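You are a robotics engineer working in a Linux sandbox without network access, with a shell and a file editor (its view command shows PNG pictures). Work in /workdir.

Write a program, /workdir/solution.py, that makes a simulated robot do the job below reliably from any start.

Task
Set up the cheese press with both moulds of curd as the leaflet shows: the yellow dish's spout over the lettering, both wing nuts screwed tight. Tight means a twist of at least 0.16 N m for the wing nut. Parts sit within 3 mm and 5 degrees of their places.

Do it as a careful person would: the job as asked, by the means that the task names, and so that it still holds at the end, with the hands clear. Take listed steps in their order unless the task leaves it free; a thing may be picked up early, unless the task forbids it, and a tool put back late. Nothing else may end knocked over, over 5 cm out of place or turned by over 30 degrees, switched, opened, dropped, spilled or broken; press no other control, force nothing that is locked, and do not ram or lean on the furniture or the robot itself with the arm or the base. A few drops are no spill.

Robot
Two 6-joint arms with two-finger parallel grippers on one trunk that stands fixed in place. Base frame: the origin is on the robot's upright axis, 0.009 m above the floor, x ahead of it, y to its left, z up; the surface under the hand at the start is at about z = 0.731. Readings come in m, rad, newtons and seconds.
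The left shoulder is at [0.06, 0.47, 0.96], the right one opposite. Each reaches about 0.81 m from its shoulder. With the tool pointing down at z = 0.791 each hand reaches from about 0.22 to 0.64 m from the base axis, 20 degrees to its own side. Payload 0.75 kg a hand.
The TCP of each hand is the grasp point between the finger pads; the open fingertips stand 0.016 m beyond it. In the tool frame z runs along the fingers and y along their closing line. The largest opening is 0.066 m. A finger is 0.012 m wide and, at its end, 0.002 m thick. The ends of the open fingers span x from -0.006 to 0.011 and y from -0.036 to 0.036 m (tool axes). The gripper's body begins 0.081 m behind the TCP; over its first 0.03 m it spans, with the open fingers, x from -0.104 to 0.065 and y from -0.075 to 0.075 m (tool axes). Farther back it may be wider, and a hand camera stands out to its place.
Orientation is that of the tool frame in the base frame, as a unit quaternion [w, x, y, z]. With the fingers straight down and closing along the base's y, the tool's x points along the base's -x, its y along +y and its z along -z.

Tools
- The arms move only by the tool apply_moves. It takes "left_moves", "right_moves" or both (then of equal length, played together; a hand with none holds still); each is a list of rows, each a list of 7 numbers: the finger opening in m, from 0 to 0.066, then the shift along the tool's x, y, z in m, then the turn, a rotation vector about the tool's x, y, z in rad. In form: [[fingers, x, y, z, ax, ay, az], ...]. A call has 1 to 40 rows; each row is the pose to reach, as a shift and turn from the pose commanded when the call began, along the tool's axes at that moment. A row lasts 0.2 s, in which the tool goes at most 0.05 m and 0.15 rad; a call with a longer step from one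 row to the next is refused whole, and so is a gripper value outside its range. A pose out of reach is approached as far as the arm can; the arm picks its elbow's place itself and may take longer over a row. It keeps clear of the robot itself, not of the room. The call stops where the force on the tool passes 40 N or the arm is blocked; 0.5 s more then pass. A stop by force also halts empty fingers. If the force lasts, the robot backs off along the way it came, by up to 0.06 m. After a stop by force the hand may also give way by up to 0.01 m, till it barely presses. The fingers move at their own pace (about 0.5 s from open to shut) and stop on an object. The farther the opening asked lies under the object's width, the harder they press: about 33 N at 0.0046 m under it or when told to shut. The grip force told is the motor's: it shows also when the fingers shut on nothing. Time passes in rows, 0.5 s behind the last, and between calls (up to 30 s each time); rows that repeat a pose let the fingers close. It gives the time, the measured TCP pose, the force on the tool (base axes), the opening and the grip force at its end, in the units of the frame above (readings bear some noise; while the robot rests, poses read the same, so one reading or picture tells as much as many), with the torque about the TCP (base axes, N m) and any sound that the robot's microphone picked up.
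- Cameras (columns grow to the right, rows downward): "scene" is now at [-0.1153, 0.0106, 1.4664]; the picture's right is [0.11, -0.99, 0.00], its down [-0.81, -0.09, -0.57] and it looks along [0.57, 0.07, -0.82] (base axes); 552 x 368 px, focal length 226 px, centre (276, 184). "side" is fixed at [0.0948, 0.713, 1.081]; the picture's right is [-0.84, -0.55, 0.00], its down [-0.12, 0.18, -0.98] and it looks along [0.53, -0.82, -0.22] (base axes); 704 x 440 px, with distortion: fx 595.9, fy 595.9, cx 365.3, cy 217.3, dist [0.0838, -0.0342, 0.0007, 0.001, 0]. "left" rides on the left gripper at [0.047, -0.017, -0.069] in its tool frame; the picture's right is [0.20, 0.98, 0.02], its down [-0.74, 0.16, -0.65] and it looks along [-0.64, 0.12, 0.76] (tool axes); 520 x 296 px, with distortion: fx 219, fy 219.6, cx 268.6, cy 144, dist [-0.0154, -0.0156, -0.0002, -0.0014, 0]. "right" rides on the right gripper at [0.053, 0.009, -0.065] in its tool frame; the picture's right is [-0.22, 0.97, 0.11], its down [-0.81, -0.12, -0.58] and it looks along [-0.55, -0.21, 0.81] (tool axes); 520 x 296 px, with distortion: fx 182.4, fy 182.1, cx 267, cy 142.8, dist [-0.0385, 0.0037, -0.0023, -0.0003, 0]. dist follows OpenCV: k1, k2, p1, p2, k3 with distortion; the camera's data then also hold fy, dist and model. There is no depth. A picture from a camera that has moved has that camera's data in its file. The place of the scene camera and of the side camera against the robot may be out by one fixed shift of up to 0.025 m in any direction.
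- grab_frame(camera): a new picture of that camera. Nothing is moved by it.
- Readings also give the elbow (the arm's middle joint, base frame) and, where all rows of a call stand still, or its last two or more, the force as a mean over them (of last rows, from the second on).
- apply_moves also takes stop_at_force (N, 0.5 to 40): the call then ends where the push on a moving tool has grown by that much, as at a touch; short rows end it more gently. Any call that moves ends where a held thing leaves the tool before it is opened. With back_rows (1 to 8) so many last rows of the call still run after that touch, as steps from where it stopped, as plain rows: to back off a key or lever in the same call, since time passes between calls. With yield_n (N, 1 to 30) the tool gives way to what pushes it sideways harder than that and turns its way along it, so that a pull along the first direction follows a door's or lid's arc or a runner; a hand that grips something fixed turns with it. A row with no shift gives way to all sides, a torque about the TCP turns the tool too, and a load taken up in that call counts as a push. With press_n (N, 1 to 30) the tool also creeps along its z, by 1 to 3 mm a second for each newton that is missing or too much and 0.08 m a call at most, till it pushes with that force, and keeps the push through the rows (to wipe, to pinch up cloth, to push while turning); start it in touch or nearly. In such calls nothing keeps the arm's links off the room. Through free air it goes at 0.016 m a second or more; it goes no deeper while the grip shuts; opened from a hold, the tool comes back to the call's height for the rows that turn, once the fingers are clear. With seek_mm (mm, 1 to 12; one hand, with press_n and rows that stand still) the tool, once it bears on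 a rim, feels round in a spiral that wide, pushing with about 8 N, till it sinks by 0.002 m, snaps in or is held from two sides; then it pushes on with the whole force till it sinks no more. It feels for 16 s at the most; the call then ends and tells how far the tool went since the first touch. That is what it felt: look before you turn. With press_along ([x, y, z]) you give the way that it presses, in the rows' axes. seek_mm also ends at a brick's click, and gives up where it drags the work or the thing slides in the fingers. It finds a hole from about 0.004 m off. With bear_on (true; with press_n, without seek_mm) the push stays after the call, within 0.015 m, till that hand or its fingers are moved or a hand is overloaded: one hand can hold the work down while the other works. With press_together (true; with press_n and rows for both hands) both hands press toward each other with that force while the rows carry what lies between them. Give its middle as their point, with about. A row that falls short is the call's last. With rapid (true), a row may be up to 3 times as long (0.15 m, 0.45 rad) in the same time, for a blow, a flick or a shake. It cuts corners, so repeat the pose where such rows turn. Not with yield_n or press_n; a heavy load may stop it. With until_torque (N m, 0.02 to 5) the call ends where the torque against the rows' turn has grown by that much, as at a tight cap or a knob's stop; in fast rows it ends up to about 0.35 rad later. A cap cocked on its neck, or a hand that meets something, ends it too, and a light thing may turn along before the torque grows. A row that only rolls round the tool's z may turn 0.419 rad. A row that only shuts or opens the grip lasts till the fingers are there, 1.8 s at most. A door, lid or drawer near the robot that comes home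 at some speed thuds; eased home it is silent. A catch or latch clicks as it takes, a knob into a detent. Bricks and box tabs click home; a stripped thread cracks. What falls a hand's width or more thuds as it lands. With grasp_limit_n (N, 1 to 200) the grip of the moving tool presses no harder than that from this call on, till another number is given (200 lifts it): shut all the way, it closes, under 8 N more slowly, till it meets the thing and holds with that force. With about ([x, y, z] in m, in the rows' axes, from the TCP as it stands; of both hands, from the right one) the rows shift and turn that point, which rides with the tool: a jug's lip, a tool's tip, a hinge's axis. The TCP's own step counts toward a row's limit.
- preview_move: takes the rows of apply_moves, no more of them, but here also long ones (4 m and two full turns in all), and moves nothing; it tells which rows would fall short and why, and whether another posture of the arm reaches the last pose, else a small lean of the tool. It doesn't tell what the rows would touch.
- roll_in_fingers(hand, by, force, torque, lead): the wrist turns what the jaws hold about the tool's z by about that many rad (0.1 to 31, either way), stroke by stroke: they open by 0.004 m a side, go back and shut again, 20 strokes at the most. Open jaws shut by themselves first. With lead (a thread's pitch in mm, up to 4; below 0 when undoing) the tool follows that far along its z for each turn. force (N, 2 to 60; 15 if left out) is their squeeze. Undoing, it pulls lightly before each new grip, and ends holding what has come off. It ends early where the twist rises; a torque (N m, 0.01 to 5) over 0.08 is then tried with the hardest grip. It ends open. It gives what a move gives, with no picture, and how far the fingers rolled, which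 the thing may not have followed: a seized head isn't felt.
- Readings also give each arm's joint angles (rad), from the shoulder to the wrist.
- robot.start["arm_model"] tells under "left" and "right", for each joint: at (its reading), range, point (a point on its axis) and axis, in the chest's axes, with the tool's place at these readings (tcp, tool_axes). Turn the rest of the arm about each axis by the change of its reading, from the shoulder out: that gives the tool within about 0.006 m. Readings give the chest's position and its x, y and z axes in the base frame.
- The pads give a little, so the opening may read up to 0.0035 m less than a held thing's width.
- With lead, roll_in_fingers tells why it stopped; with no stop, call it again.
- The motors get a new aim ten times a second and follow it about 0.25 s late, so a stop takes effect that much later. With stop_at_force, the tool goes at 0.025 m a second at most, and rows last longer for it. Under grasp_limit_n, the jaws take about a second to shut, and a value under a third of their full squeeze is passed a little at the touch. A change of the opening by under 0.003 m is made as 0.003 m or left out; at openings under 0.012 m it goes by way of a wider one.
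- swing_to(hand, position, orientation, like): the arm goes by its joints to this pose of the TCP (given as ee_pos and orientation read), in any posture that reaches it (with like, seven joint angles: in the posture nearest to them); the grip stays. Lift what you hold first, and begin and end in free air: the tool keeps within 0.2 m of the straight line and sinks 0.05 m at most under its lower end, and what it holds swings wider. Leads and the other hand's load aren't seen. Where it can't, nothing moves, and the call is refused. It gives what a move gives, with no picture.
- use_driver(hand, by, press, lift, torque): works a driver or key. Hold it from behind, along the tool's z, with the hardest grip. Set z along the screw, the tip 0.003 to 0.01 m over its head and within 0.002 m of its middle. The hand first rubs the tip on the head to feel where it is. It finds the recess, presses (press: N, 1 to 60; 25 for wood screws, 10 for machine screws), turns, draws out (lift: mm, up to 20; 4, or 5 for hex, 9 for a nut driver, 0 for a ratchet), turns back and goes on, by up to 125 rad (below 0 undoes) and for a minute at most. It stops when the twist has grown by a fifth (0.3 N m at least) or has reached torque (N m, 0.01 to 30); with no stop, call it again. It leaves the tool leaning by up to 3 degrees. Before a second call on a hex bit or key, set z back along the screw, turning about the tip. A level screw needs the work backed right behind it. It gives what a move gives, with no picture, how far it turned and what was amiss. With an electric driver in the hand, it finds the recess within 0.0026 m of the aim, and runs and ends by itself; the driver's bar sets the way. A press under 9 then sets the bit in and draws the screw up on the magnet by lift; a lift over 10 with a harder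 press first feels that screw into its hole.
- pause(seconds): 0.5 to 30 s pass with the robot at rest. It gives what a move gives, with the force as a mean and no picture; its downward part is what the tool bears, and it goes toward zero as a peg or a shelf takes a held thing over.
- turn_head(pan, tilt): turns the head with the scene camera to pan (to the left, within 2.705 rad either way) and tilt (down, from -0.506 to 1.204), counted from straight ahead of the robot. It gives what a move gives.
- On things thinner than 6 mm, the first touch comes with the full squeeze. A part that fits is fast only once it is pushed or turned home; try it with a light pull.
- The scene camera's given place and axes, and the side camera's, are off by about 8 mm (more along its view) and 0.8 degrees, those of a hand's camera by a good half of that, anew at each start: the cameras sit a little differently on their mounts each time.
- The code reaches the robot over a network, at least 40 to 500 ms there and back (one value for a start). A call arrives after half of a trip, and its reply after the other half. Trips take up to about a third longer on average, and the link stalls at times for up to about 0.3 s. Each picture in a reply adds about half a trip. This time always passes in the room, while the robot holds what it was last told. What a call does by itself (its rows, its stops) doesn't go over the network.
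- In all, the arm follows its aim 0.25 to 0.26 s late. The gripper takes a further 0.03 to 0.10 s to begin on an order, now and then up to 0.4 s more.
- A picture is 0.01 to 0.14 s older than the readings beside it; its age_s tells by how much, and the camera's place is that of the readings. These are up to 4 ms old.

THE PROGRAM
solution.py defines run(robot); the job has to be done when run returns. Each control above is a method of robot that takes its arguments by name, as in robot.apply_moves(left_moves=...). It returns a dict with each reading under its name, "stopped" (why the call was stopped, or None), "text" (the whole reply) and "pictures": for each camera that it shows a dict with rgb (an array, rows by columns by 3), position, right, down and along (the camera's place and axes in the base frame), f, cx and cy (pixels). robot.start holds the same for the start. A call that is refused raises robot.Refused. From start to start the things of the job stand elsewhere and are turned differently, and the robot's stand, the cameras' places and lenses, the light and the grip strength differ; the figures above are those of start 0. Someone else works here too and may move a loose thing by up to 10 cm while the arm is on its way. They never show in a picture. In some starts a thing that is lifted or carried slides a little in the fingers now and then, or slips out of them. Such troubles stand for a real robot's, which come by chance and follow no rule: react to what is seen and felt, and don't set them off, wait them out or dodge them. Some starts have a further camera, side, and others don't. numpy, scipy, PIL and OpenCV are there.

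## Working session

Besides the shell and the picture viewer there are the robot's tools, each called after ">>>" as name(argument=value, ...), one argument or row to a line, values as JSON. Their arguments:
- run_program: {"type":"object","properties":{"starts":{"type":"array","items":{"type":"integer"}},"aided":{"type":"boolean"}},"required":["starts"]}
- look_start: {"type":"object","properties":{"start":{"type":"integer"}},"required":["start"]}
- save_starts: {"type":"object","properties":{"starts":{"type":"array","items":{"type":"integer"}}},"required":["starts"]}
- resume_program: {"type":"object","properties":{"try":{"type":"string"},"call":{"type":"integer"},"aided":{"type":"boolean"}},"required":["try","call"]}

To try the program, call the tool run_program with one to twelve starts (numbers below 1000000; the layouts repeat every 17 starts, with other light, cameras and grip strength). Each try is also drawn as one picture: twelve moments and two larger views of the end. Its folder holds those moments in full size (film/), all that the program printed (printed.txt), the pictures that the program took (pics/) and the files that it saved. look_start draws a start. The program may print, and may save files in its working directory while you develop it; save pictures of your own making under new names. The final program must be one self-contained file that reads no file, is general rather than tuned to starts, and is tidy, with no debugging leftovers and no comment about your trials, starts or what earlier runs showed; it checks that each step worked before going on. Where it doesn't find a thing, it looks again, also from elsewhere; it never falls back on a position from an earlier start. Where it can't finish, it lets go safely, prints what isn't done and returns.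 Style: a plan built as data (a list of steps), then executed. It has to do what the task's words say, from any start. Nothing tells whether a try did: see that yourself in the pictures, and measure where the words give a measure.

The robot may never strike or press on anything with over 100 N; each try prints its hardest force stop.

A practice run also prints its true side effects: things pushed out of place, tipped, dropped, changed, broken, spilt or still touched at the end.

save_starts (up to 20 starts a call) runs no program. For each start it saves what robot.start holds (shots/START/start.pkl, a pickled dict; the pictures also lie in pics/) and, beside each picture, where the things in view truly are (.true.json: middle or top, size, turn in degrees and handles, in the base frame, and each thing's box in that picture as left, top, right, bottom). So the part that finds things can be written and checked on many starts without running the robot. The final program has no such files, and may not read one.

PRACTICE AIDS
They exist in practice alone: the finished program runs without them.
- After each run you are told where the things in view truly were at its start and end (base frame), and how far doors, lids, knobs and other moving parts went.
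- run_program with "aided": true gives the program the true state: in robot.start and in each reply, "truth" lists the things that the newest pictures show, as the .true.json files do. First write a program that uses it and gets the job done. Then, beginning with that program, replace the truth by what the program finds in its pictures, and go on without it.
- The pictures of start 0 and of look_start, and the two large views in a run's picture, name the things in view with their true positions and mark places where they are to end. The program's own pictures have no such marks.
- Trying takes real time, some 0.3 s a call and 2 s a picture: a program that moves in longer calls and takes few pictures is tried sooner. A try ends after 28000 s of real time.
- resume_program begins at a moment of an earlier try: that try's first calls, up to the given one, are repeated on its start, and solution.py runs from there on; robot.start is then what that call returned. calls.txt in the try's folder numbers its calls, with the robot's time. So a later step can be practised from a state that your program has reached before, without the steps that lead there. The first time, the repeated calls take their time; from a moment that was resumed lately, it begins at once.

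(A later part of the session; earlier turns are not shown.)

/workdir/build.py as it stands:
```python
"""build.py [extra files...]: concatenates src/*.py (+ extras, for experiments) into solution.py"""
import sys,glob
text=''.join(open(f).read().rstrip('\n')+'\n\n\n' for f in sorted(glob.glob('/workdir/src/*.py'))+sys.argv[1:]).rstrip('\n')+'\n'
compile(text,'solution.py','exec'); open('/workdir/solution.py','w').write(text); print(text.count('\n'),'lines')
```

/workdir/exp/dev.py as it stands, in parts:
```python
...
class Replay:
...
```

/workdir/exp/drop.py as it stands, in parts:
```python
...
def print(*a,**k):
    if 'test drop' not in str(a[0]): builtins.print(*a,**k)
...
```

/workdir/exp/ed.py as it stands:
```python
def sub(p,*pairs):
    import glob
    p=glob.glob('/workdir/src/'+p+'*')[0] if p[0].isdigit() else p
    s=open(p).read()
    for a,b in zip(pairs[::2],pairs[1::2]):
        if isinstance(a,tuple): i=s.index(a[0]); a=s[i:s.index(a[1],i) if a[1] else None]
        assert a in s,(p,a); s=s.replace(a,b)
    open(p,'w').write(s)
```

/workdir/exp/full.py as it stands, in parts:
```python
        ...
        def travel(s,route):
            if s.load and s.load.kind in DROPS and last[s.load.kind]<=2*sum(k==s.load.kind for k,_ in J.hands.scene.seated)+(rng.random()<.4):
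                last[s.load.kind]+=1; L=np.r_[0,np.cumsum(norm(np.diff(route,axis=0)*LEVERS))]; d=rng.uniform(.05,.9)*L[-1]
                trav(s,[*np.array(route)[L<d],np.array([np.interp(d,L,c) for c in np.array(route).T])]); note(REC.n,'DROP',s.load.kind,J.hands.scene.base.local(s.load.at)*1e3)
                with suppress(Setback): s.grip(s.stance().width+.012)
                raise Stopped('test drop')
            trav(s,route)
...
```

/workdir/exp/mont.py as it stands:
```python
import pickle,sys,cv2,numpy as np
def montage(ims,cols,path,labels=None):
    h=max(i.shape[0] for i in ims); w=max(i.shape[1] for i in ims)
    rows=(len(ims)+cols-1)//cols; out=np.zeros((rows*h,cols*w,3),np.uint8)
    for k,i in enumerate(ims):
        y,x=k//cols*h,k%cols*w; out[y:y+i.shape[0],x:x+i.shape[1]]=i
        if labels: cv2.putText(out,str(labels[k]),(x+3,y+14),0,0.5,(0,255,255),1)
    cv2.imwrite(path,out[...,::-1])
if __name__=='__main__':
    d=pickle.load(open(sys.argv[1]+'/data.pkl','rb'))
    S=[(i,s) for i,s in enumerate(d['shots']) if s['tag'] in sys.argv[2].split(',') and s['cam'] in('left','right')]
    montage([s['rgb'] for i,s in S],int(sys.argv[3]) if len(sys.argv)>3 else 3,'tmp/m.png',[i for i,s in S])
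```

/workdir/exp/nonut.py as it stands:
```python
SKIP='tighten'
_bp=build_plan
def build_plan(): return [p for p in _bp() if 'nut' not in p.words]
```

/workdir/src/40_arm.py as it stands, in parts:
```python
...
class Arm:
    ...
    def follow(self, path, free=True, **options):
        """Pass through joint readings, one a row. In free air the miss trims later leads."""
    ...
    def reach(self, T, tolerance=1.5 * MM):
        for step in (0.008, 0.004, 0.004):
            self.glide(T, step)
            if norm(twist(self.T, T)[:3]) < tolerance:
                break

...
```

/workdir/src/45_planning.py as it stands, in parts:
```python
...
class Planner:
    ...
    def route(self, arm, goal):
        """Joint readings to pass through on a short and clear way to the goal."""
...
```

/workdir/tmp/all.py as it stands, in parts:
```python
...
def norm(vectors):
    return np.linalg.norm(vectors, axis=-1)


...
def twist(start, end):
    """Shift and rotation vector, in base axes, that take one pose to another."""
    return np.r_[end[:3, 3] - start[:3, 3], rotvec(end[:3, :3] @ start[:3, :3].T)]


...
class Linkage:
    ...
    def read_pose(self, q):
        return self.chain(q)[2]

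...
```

```bash
cd /workdir/exp && cat dev.py | head -50; python - <<'E'
from dev import *
np.set_printoptions(precision=3)
for run,ns in (('043_start93',range(65,95)),('042_start76',range(65,90))):
    R=Replay(run)
    for n in ns:
        r=R.tape[n]
        if not r['pictures']: print(run,n,np.delete(r['right_joint angles'],2),r['right_force'],bool(r['stopped']))
E
```

```text
"""offline helpers: load src into this namespace"""
import glob,pickle,time,sys,os
sys.path.insert(0,'/workdir/exp')
from mont import montage
exec(compile(''.join(open(f).read() for f in sorted(glob.glob('/workdir/src/*.py'))),'/workdir/tmp/all.py','exec'))
open('/workdir/tmp/all.py','w').write(''.join(open(f).read() for f in sorted(glob.glob('/workdir/src/*.py'))))
np.set_printoptions(precision=2,suppress=True,linewidth=170,legacy='1.25')
NAMES={'whey dish':'dish','filled curd mould':'mould','wooden follower':'follower','press beam':'beam','wing nut':'nut','cheese press base':'base','press parts board':'board'}
MID=dict(dish=(0,-14.75,12),mould=(0,0,35),follower=(0,0,25),beam=(0,0,10),nut=(0,0,12),base=(0,0,87),board=(0,0,-2))
def draw(view,parts,z=1,gam=0.8,mask=True):
    im=(255*(view.image/255)**gam).astype(np.uint8)
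    if mask: im[view.clear==0]=im[view.clear==0]*0.7+(0,0,70)
    im=cv2.resize(im,None,fx=z,fy=z,interpolation=cv2.INTER_CUBIC)
    for p in parts:
        L,uv,t,w=view.outline(p,parts)
        for u,tt in zip(uv,t):
            a=((u+.5)*z-.5)*16; cv2.line(im,tuple((a-tt*10).astype(int).tolist()),tuple((a+tt*10).astype(int).tolist()),(0,255,255),1,cv2.LINE_AA,4)
    return im
def stance_of(r,h,link):
    w,x,y,z=r[h+'_orientation']
    return Stance(link,np.delete(r[h+'_joint angles'],2)*link.signs,pose(Rotation.from_quat([x,y,z,w]).as_matrix(),r[h+'_ee_pos']),r[h+'_grip_width'])
def truth_parts(T):
    """T: list of truth dicts (may repeat) -> Parts"""
    out=[];seen=[]
    b=[t for t in T if t['name']=='press parts board']; g=Gauge(b[0]['size'][0]/.9 if b else .96)
    for t in T:
        if t['name'] not in NAMES: continue
        k=NAMES[t['name']]; c=np.array(t['centre'])
        if any(k==a and norm(c-d)<.01 for a,d in seen): continue
        seen.append((k,c)); R=rz(t['yaw']*DEG); p=Part(k,pose(R,c-R@np.array(MID[k])*MM*g.scale),g); p.t=t; out.append(p)
    return out
exec(open('/workdir/exp/harness.py').read().split('def draw')[0])
np.set_printoptions(precision=2)
class Replay:
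    class Refused(Exception): pass
    def __init__(s,run):
        s.dir=glob.glob('/workdir/runs/'+run)[0]; f=open(s.dir+'/tape.pkl','rb'); s.tape={}
        while True:
            try: n,r=pickle.load(f); s.tape[n]=r
            except EOFError: break
        s.n=s.n0=min(s.tape); s.start=s.tape[s.n]
        files=sorted((f for f in glob.glob(s.dir+'/pics/*.png') if not os.path.basename(f).startswith('000_')),key=lambda f:int(os.path.basename(f).split('_')[0]))
        shots=[n for n in sorted(s.tape) if n>s.n0 and s.tape[n]['pictures']]; s.files=dict(zip(shots,files[-len(shots):]))
    def reply(s,n):
        r=s.tape[n]
        return dict(r,pictures={c:dict(p,rgb=cv2.imread(s.files[n])[...,::-1]) for c,p in r['pictures'].items()}) if n in s.files else r
    def __getattr__(s,name):
        if name.startswith("__"): raise AttributeError(name)
        def f(**k): s.n+=1; return s.reply(s.n)
        return f
043_start93 65 [1.04  0.881 0.899 0.483 0.473 2.492] [-5.0, -7.1, 1.9] False
043_start93 66 [1.04  1.009 0.902 0.48  0.468 2.499] [-0.8, -2.6, 2.1] False
043_start93 68 [1.04  1.051 0.901 0.496 0.454 2.47 ] [-7.2, -11.1, 4.6] False
043_start93 70 [1.038 1.094 0.888 0.532 0.428 2.429] [-7.8, -10.1, 5.3] False
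043_start93 71 [1.04  1.094 0.89  0.518 0.424 2.447] [2.6, 1.7, 1.5] False
043_start93 72 [1.04  1.044 0.909 0.452 0.49  2.527] [3.2, 3.2, -8.6] False
043_start93 74 [1.04  1.026 0.916 0.454 0.494 2.531] [-3.9, -6.3, -0.7] True
043_start93 75 [1.04  1.026 0.916 0.454 0.494 2.531] [1.6, 3.4, -2.7] False
043_start93 76 [1.04  1.026 0.916 0.454 0.494 2.531] [1.8, 2.7, -2.0] False
043_start93 77 [1.042 0.97  0.909 0.412 0.564 2.583] [1.2, 2.8, -9.8] False
043_start93 78 [1.042 0.942 0.913 0.41  0.572 2.594] [-5.3, -8.8, -1.1] True
043_start93 79 [1.042 0.942 0.911 0.41  0.572 2.595] [4.2, 7.1, -2.4] False
043_start93 80 [1.042 0.942 0.911 0.41  0.572 2.595] [4.4, 7.3, -1.9] False
043_start93 81 [1.042 0.895 0.88  0.363 0.651 2.656] [2.6, 4.6, -8.3] False
043_start93 82 [1.042 0.874 0.883 0.361 0.66  2.667] [-6.9, -10.9, -2.5] True
043_start93 83 [1.042 0.874 0.881 0.36  0.665 2.669] [0.2, 0.5, -3.4] False
043_start93 84 [1.042 0.874 0.881 0.36  0.665 2.669] [1.5, 1.4, -4.0] False
043_start93 85 [1.038 1.047 0.944 0.501 0.449 2.499] [-5.5, -8.5, 2.8] False
043_start93 86 [1.038 1.049 0.944 0.501 0.443 2.498] [2.8, 3.7, -3.6] False
043_start93 87 [1.038 0.967 0.949 0.438 0.504 2.562] [1.4, 2.2, -6.7] False
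043_start93 88 [-0.307 -0.04   1.73   0.099  1.344  0.211] [9.0, -2.4, 1.1] False
043_start93 89 [-0.464 -0.141  1.829  0.052  1.438 -0.063] [7.8, -4.0, 0.6] False
043_start93 91 [ 1.038  0.867  0.876  0.443  0.553 -0.567] [-7.8, -11.0, 0.2] False
043_start93 92 [ 1.038  0.997  0.876  0.436  0.55  -0.559] [-3.7, -4.7, 3.2] False
043_start93 94 [ 1.037  1.03   0.901  0.471  0.508 -0.595] [1.7, 1.7, 2.9] False
042_start76 65 [1.04  0.916 0.904 0.485 0.471 2.489] [-8.6, -13.0, 0.9] False
042_start76 66 [1.038 1.019 0.887 0.478 0.483 2.501] [-8.2, -13.3, 2.0] False
042_start76 68 [1.038 1.042 0.915 0.503 0.456 2.468] [0.2, -0.8, 3.0] False
042_start76 69 [1.038 1.047 0.913 0.501 0.449 2.473] [-3.2, -5.3, 3.7] False
042_start76 70 [1.038 1.047 0.909 0.497 0.449 2.473] [-7.7, -11.2, 3.8] False
042_start76 72 [1.038 1.089 0.89  0.546 0.421 2.421] [-3.4, -5.4, 3.7] False
042_start76 73 [1.038 1.093 0.89  0.545 0.421 2.421] [-5.9, -8.8, 4.4] False
042_start76 74 [1.038 1.096 0.883 0.508 0.428 2.461] [-8.1, -13.1, 3.9] False
042_start76 75 [1.038 1.096 0.88  0.51  0.431 2.459] [-4.4, -4.4, 0.6] False
042_start76 76 [1.038 1.047 0.894 0.449 0.506 2.532] [1.4, 3.0, -9.6] False
042_start76 78 [1.038 1.04  0.908 0.456 0.504 2.531] [-2.6, -2.9, -0.1] True
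042_start76 79 [1.038 1.04  0.908 0.456 0.504 2.534] [-4.1, -5.7, -1.4] False
042_start76 80 [1.038 1.04  0.908 0.454 0.506 2.536] [-6.8, -10.3, -1.1] False
042_start76 81 [1.038 0.988 0.885 0.401 0.579 2.602] [2.5, 4.5, -9.2] False
042_start76 82 [1.038 0.97  0.881 0.394 0.59  2.611] [-4.1, -6.0, -1.0] True
042_start76 83 [1.038 0.97  0.881 0.394 0.592 2.615] [-1.3, -2.1, -3.4] False
042_start76 84 [1.038 0.97  0.881 0.394 0.592 2.615] [-1.4, -2.2, -3.0] False
042_start76 85 [1.038 0.927 0.838 0.346 0.677 2.676] [1.7, 4.0, -8.6] False
042_start76 86 [-0.068  0.613  1.457  0.737  1.292  1.059] [0.0, 1.7, 0.4] False
042_start76 87 [-0.187  0.714  1.541  0.801  1.286  0.805] [1.4, -1.7, 1.4] False
042_start76 89 [-0.183  0.784  1.532  0.831  1.237  0.735] [-7.7, -0.4, 10.4] False
```

```bash
cd /workdir/exp && python - <<'E'
from ed import sub
sub('40',('    def travel(self, route):','    def reach('),'''    def travel(self, route):
        """Go through these joint readings by the joints' straight way.

        A fast shoulder reads as a force on the tool, the more so the straighter the elbow is.
        """
        path = []
        for start, end in zip(route, route[1:]):
            tools = [self.linkage.read_pose(q) for q in np.linspace(start, end, 11)]
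            steps = np.array([twist(*pair) for pair in zip(tools, tools[1:])])
            rows = 10 * max(norm(steps[:, :3]).max() / 0.028, norm(steps[:, 3:]).max() / 0.11)
            paces = 0.08, np.interp(min(start[2], end[2]), (0.6, 1.5), (0.015, 0.045)), 0.08
            rows = max(rows, *np.abs(end - start)[:3] / paces)
            path += list(np.linspace(start, end, int(np.ceil(rows)) + 1)[1:])
        self.follow(path or route[-1:])

''')
E
cat > dishonly.py <<'E'
_bp=build_plan
def build_plan(): return _bp()[:2]
E
cd .. && python build.py exp/harness.py exp/full.py exp/dishonly.py && echo "043_start93 62" > tmp/resume.txt
```

```text
2637 lines
```

>>> resume_program(
  try="043_start93",
  call=62,
  aided=true,
)

```text
start 93: the program ran to its end; ended at 279 s after 93 calls; force stops 0; side effects: none; picture: runs/046_start93/film.png
truly, at the start (base frame, m): whey dish middle [0.44, 0.193, 0.773], turned 77.0 degrees; filled curd mould middle [0.428, -0.281, 0.796], turned -56.0 degrees; wooden follower middle [0.69, 0.211, 0.786], turned -147.0 degrees; filled curd mould middle [0.421, -0.443, 0.796], turned 94.0 degrees; wooden follower middle [0.639, 0.353, 0.786], turned 103.0 degrees; press beam middle [0.644, -0.035, 0.771], turned 80.0 degrees; wing nut middle [0.608, -0.298, 0.773], turned -67.0 degrees; wing nut middle [0.601, -0.49, 0.773], turned -98.0 degrees; cheese press base middle [0.506, -0.074, 0.848], turned -91.0 degrees; press parts board middle [0.546, -0.075, 0.759], turned -91.0 degrees; oak tile frame middle [0.362, -0.072, 0.668], turned -91.0 degrees; tile parts board middle [0.401, -0.072, 0.658], turned -91.0 degrees
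truly, at the end (base frame, m): whey dish middle [0.493, -0.073, 0.808], turned -91.0 degrees; filled curd mould middle [0.428, -0.281, 0.796], turned -56.0 degrees; wooden follower middle [0.69, 0.211, 0.786], turned -147.0 degrees; filled curd mould middle [0.421, -0.443, 0.796], turned 94.0 degrees; wooden follower middle [0.639, 0.353, 0.786], turned 103.0 degrees; press beam middle [0.644, -0.035, 0.771], turned 80.0 degrees; wing nut middle [0.608, -0.298, 0.773], turned -67.0 degrees; wing nut middle [0.601, -0.49, 0.773], turned -98.0 degrees; cheese press base middle [0.506, -0.074, 0.848], turned -91.0 degrees; press parts board middle [0.546, -0.075, 0.759], turned -91.0 degrees; leaflet middle [0.823, -0.096, 0.882], turned -90.0 degrees
undone []
```

```bash
cd /workdir && python build.py exp/harness.py exp/full.py exp/nonut.py
```

```text
2638 lines
```

>>> run_program(
  starts=[106,110,111,123],
  aided=true,
)

```text
start 106: the program ran to its end; ended at 723 s after 339 calls; force stops 0; side effects: none; picture: runs/047_start106/film.png
truly, at the start (base frame, m): whey dish middle [0.473, 0.12, 0.762], turned 29.0 degrees; filled curd mould middle [0.366, -0.188, 0.777], turned 133.0 degrees; wooden follower middle [0.629, 0.084, 0.774], turned 93.0 degrees; filled curd mould middle [0.442, -0.45, 0.783], turned 160.0 degrees; wooden follower middle [0.629, 0.246, 0.774], turned 21.0 degrees; press beam middle [0.648, -0.141, 0.76], turned 92.0 degrees; wing nut middle [0.61, -0.361, 0.762], turned -74.0 degrees; wing nut middle [0.546, -0.512, 0.762], turned -116.0 degrees; cheese press base middle [0.501, -0.146, 0.832], turned -95.0 degrees; press parts board middle [0.538, -0.149, 0.749], turned -95.0 degrees; oak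 tile frame middle [0.354, -0.133, 0.659], turned -95.0 degrees; tile parts board middle [0.393, -0.136, 0.648], turned -95.0 degrees; leaflet middle [0.786, -0.204, 0.872], turned -95.0 degrees
truly, at the end (base frame, m): whey dish middle [0.488, -0.144, 0.795], turned -95.0 degrees; filled curd mould middle [0.506, -0.106, 0.821], turned 5.0 degrees; wooden follower middle [0.498, -0.183, 0.858], turned 145.0 degrees; filled curd mould middle [0.498, -0.184, 0.821], turned 84.0 degrees; wooden follower middle [0.507, -0.106, 0.858], turned 55.0 degrees; press beam middle [0.501, -0.146, 0.891], turned 85.0 degrees; wing nut middle [0.61, -0.361, 0.762], turned -74.0 degrees; wing nut middle [0.546, -0.512, 0.762], turned -116.0 degrees
Could not put the dish on the base, spout over the lettering: the right arm was stopped: stopped in row 8 (right hand): the held thing left the tool; the commanded pose is now the measured one.
undone []

start 110: the program ran to its end; ended at 598 s after 283 calls; force stops 0; side effects: none; picture: runs/047_start110/film.png
truly, at the start (base frame, m): whey dish middle [0.44, 0.193, 0.773], turned 77.0 degrees; filled curd mould middle [0.428, -0.281, 0.796], turned -56.0 degrees; wooden follower middle [0.69, 0.211, 0.786], turned -147.0 degrees; filled curd mould middle [0.421, -0.443, 0.796], turned 94.0 degrees; wooden follower middle [0.639, 0.353, 0.786], turned 103.0 degrees; press beam middle [0.644, -0.035, 0.771], turned 80.0 degrees; wing nut middle [0.608, -0.298, 0.773], turned -67.0 degrees; wing nut middle [0.601, -0.49, 0.773], turned -98.0 degrees; cheese press base middle [0.506, -0.074, 0.848], turned -91.0 degrees; press parts board middle [0.546, -0.075, 0.759], turned -91.0 degrees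; oak tile frame middle [0.362, -0.072, 0.668], turned -91.0 degrees; tile parts board middle [0.401, -0.072, 0.658], turned -91.0 degrees
truly, at the end (base frame, m): whey dish middle [0.492, -0.074, 0.808], turned -91.0 degrees; filled curd mould middle [0.507, -0.032, 0.836], turned -87.0 degrees; wooden follower middle [0.506, -0.117, 0.876], turned -127.0 degrees; filled curd mould middle [0.506, -0.117, 0.836], turned -142.0 degrees; wooden follower middle [0.507, -0.032, 0.876], turned 148.0 degrees; press beam middle [0.507, -0.073, 0.911], turned 89.0 degrees; wing nut middle [0.608, -0.298, 0.773], turned -67.0 degrees; wing nut middle [0.601, -0.49, 0.773], turned -98.0 degrees
undone []

start 111: the program ran to its end; ended at 523 s after 277 calls; force stops 0; side effects: none; picture: runs/047_start111/film.png
truly, at the start (base frame, m): whey dish middle [0.345, 0.186, 0.753], turned -127.0 degrees; filled curd mould middle [0.516, 0.172, 0.779], turned 75.0 degrees; wooden follower middle [0.416, -0.23, 0.769], turned 20.0 degrees; filled curd mould middle [0.651, 0.194, 0.779], turned 6.0 degrees; wooden follower middle [0.501, -0.429, 0.769], turned -30.0 degrees; press beam middle [0.66, -0.064, 0.754], turned 96.0 degrees; wing nut middle [0.639, -0.267, 0.756], turned -67.0 degrees; wing nut middle [0.629, -0.463, 0.756], turned 153.0 degrees; cheese press base middle [0.497, -0.062, 0.829], turned -86.0 degrees; press parts board middle [0.536, -0.059, 0.743], turned -86.0 degrees
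truly, at the end (base frame, m): whey dish middle [0.484, -0.063, 0.79], turned -85.0 degrees; filled curd mould middle [0.501, -0.103, 0.818], turned -8.0 degrees; wooden follower middle [0.494, -0.023, 0.857], turned 72.0 degrees; filled curd mould middle [0.495, -0.022, 0.818], turned 70.0 degrees; wooden follower middle [0.5, -0.103, 0.857], turned -96.0 degrees; press beam middle [0.497, -0.061, 0.891], turned 94.0 degrees; wing nut middle [0.64, -0.267, 0.756], turned -67.0 degrees; wing nut middle [0.629, -0.463, 0.756], turned 153.0 degrees
undone []

start 123: the program ran to its end; ended at 760 s after 363 calls; force stops 0; side effects: none; picture: runs/047_start123/film.png
truly, at the start (base frame, m): whey dish middle [0.473, 0.12, 0.762], turned 29.0 degrees; filled curd mould middle [0.366, -0.188, 0.777], turned 133.0 degrees; wooden follower middle [0.629, 0.084, 0.774], turned 93.0 degrees; filled curd mould middle [0.442, -0.45, 0.783], turned 160.0 degrees; wooden follower middle [0.629, 0.246, 0.774], turned 21.0 degrees; press beam middle [0.648, -0.141, 0.76], turned 92.0 degrees; wing nut middle [0.61, -0.361, 0.762], turned -74.0 degrees; wing nut middle [0.546, -0.512, 0.762], turned -116.0 degrees; cheese press base middle [0.501, -0.146, 0.832], turned -95.0 degrees; press parts board middle [0.538, -0.149, 0.749], turned -95.0 degrees; oak tile frame middle [0.354, -0.133, 0.659], turned -95.0 degrees
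truly, at the end (base frame, m): whey dish middle [0.489, -0.144, 0.795], turned -95.0 degrees; filled curd mould middle [0.506, -0.106, 0.821], turned -3.0 degrees; wooden follower middle [0.498, -0.184, 0.858], turned 111.0 degrees; filled curd mould middle [0.499, -0.184, 0.821], turned 151.0 degrees; wooden follower middle [0.507, -0.106, 0.858], turned -18.0 degrees; press beam middle [0.501, -0.144, 0.891], turned 85.0 degrees; wing nut middle [0.611, -0.361, 0.762], turned -74.0 degrees; wing nut middle [0.546, -0.512, 0.762], turned -116.0 degrees
Could not put the dish on the base, spout over the lettering: the dish is no longer where it was.
undone []
```

```bash
cd /workdir && sed -n 110,150p runs/045_start110/calls.txt | awk '{printf "%s:%s:%s ",$1,$2,substr($4,1,1)}'; echo; ls runs/045_start110/pics/*.png | xargs -n1 basename | sed -n 22,60p | tr '\n' ' '; cat exp/mont.py; echo; awk '{printf "%s:%d:%s ",$1,$2,substr($4,1,1)}' runs/045_start106/calls.txt | cut -c600-2600
```

```text
110:205.5:g 111:205.7:g 112:207.6:a 113:207.8:g 114:208.0:g 115:209.3:a 116:209.4:g 117:209.7:g 118:216.0:a 119:216.1:g 120:216.4:g 121:218.3:a 122:218.5:g 123:218.7:g 124:220.1:a 125:220.2:g 126:220.5:g 127:227.1:a 128:227.3:g 129:227.5:g 130:229.4:a 131:229.6:g 132:229.8:g 133:231.0:a 134:231.2:g 135:231.4:g 136:237.5:a 137:237.7:g 138:237.9:g 139:239.1:a 140:241.2:a 141:241.4:g 142:241.6:g 143:250.4:a 144:256.1:a 145:256.2:g 146:264.2:a 147:264.3:g 148:265.9:a 149:267.0:a 150:267.2:g 
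070_right.png 073_right.png 076_scene.png 081_right.png 085_right.png 091_right.png 100_right.png 106_scene.png 108_right.png 110_right.png 115_right.png 119_right.png 121_right.png 124_left.png 125_right.png 128_right.png 129_left.png 131_right.png 132_left.png 135_right.png 136_left.png 138_right.png 139_left.png 141_right.png 142_left.png 144_right.png 145_left.png 148_right.png 149_left.png 151_right.png 152_left.png 154_right.png 155_left.png 158_right.png 159_left.png 161_right.png 162_left.png 165_right.png 166_left.png import pickle,sys,cv2,numpy as np
def montage(ims,cols,path,labels=None):
    h=max(i.shape[0] for i in ims); w=max(i.shape[1] for i in ims)
    rows=(len(ims)+cols-1)//cols; out=np.zeros((rows*h,cols*w,3),np.uint8)
    for k,i in enumerate(ims):
        y,x=k//cols*h,k%cols*w; out[y:y+i.shape[0],x:x+i.shape[1]]=i
        if labels: cv2.putText(out,str(labels[k]),(x+3,y+14),0,0.5,(0,255,255),1)
    cv2.imwrite(path,out[...,::-1])
if __name__=='__main__':
    d=pickle.load(open(sys.argv[1]+'/data.pkl','rb'))
    S=[(i,s) for i,s in enumerate(d['shots']) if s['tag'] in sys.argv[2].split(',') and s['cam'] in('left','right')]
    montage([s['rgb'] for i,s in S],int(sys.argv[3]) if len(sys.argv)>3 else 3,'tmp/m.png',[i for i,s in S])

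6:140:a 77:141:a 78:141:g 79:145:a 80:146:a 81:148:a 82:157:a 83:165:a 84:165:g 85:167:a 86:167:g 87:169:a 88:170:a 89:172:a 90:173:g 91:179:a 92:179:g 93:181:a 94:182:g 95:191:a 96:194:a 97:194:g 98:195:g 99:196:a 100:197:a 101:198:a 102:198:g 103:199:g 104:200:a 105:201:a 106:201:g 107:201:g 108:207:a 109:207:g 110:207:g 111:209:a 112:211:a 113:211:g 114:211:g 115:212:g 116:221:a 117:224:a 118:230:a 119:230:g 120:232:a 121:232:g 122:234:a 123:236:a 124:238:a 125:238:g 126:245:a 127:245:g 128:247:a 129:249:a 130:255:a 131:255:g 132:259:a 133:261:a 134:263:a 135:270:a 136:270:g 137:280:a 138:281:a 139:281:g 140:283:a 141:283:g 142:284:a 143:286:a 144:288:a 145:288:g 146:298:a 147:302:a 148:303:g 149:305:a 150:305:g 151:313:a 152:313:g 153:313:g 154:315:a 155:316:a 156:316:g 157:316:g 158:322:a 159:323:g 160:323:g 161:324:a 162:326:a 163:327:g 164:327:g 165:327:g 166:335:a 167:341:a 168:341:g 169:343:a 170:344:a 171:345:a 172:345:g 173:347:a 174:348:a 175:349:a 176:351:a 177:353:a 178:353:g 179:356:a 180:357:s 181:358:a 182:359:a 183:361:a 184:366:a 185:366:g 186:371:a 187:371:g 188:380:a 189:382:a 190:382:g 191:392:a 192:395:a 193:395:g 194:404:a 195:407:a 196:407:g 197:424:a 198:427:a 199:427:g 200:437:a 201:438:a 202:438:g 203:448:a 204:449:a 205:449:g 206:464:a 207:464:g 208:470:a 209:471:g 210:475:a 211:475:g 212:484:a 213:486:a 214:486:g 215:490:a 216:490:g 217:494:a 218:494:g 219:506:a 220:506:g 221:515:a 222:516:a 223:517:g 224:520:a 225:521:g 226:533:a 227:533:g 228:535:a 229:535:g 230:537:a 231:538:a 232:541:a 233:541:g 234:550:a 235:553:a 236:554:g 237:556:a 238:556:g 239:563:a 240:563:g 241:563:g 242:565:a 243:565:g 244:565:g 245:572:a 246:572:g 247:572:g 248:574:a 249:576:a 250:576:g 251:576:g 252:583:a 253:590:a 254:591:g 255:599:a 256:599:g 257:601:a 258:601:g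 259:603:a 260:604:a 261:607:a 262:607:g 263:609:a 264:609:g 265:611:a 266:611:g 267:618:a 268:619:g 269:619:g 270:620:a 271:621:g 272:621:g 273:627:a 274:627:g 275:627:g 276:629:a 277:631:a 278:63
```

```bash
cd /workdir/exp && cat > pm.py <<'E'
"""pm.py RUN cols scale from to [cam]: montage of a run's own pictures"""
import sys,glob,os,cv2,numpy as np
from mont import montage
run,cols,z,a,b=sys.argv[1],int(sys.argv[2]),float(sys.argv[3]),int(sys.argv[4]),int(sys.argv[5]); cam=sys.argv[6] if len(sys.argv)>6 else ''
fs=sorted((int(os.path.basename(f).split('_')[0]),f) for f in glob.glob(f'/workdir/runs/{run}/pics/*{cam}.png'))
fs=[(n,f) for n,f in fs if a<=n<=b]
montage([cv2.resize((255*(cv2.imread(f)[...,::-1]/255)**.75).astype(np.uint8),None,fx=z,fy=z,interpolation=cv2.INTER_AREA) for n,f in fs],cols,'/workdir/tmp/m.png',[n for n,f in fs]); print(len(fs))
E
python pm.py 045_start110 4 0.75 124 170 left
```

```text
13
```

View /workdir/tmp/m.png

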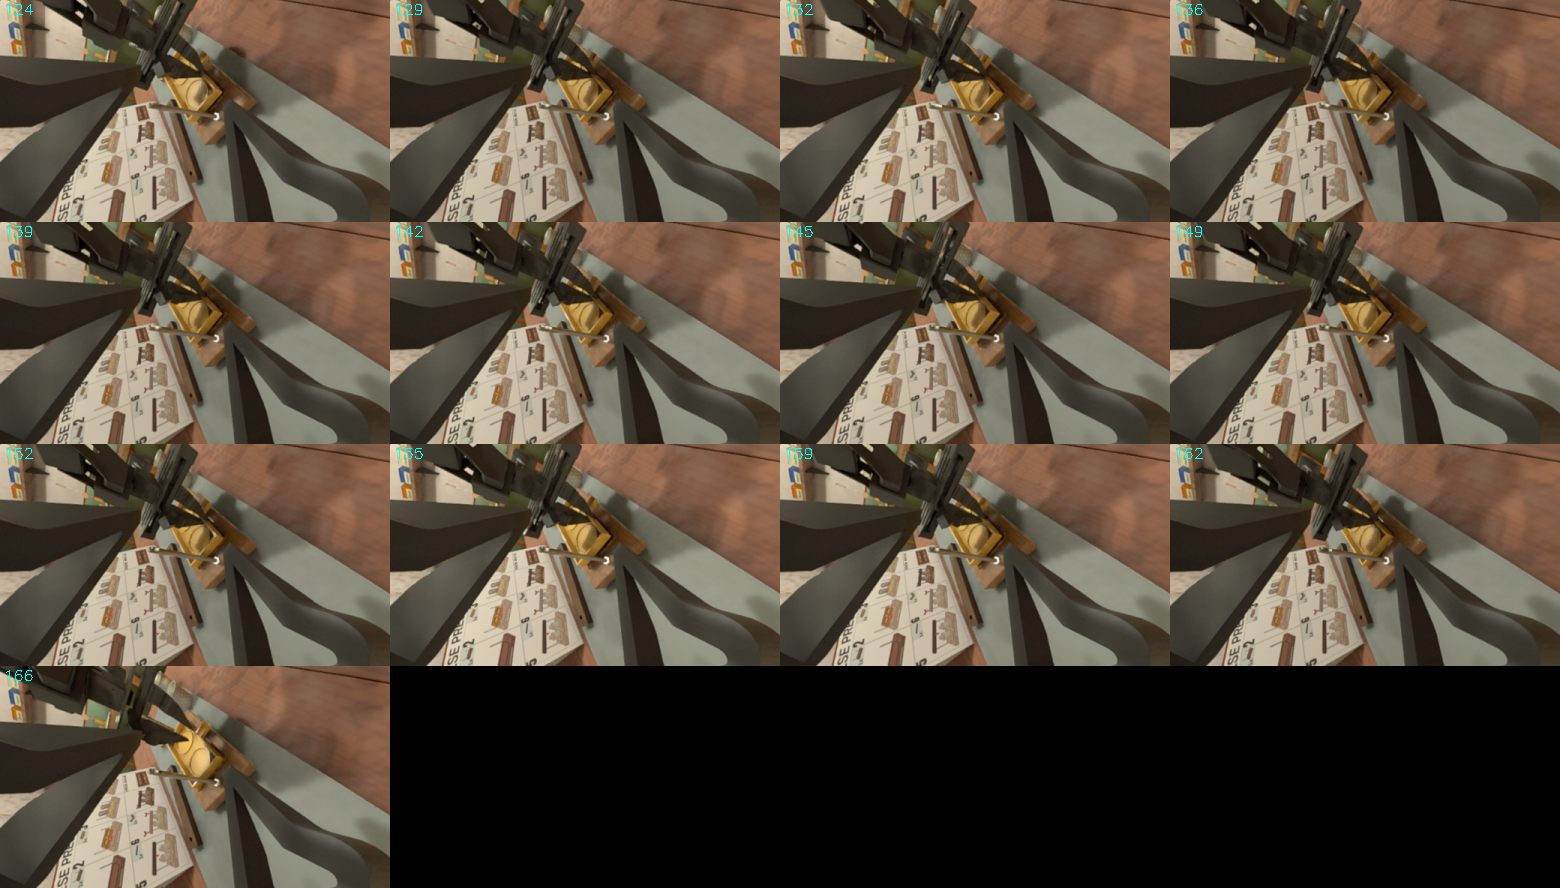

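```bash
cd /workdir/exp && python pm.py 045_start110 4 0.75 115 170 right
```

```text
16
```

View /workdir/tmp/m.png

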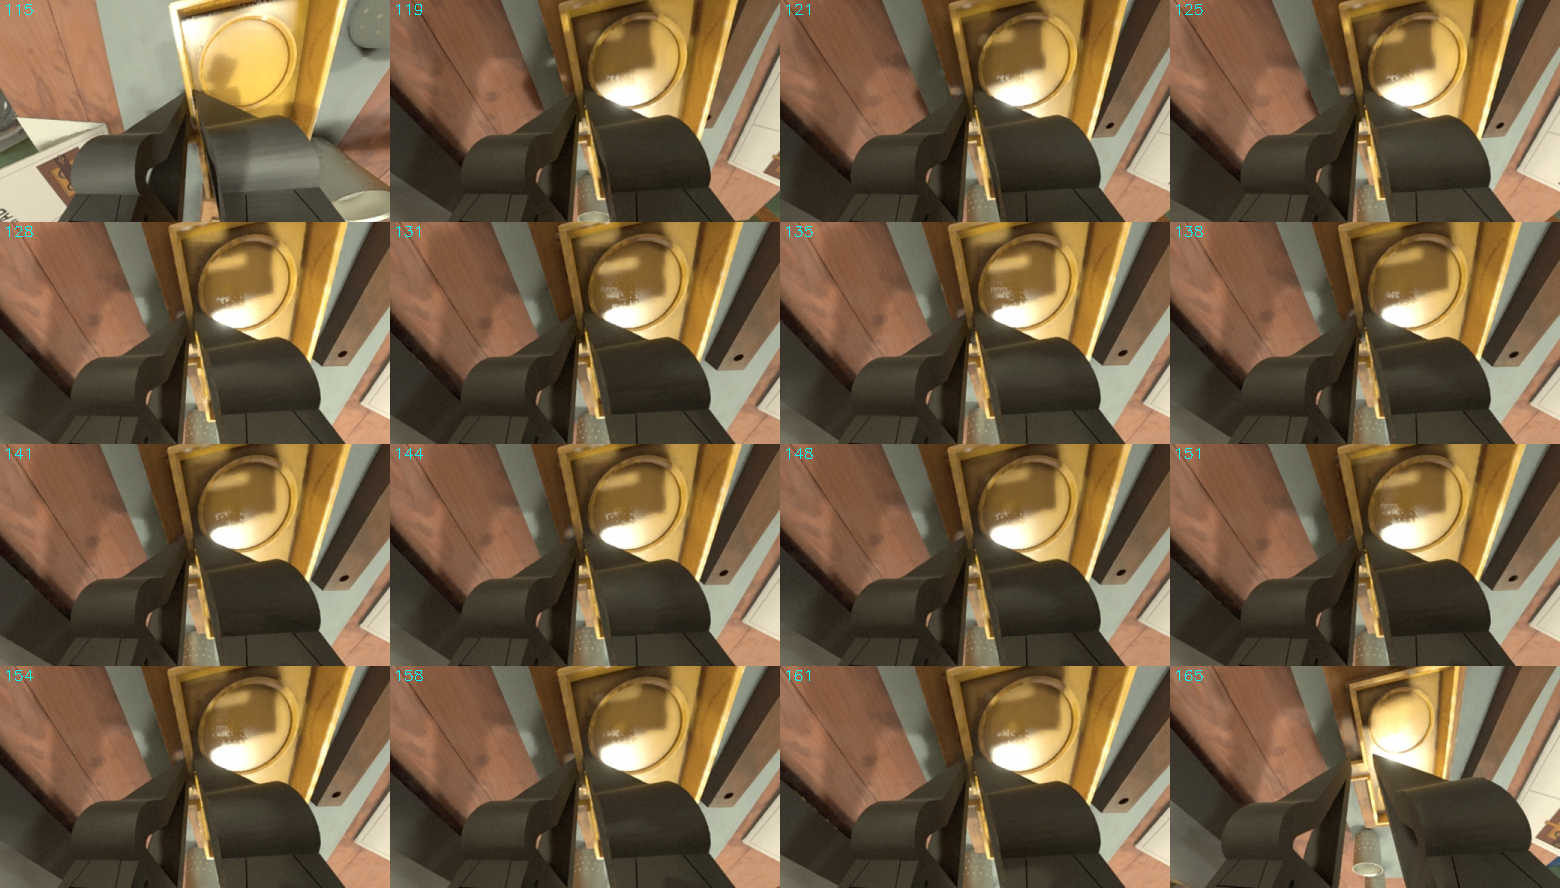

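```bash
cd /workdir && python build.py exp/harness.py exp/full.py; df -h /workdir | tail -1; du -sh runs
```

```text
2633 lines
/dev/vda        252G   26G   56G  32% /
22G	runs
```

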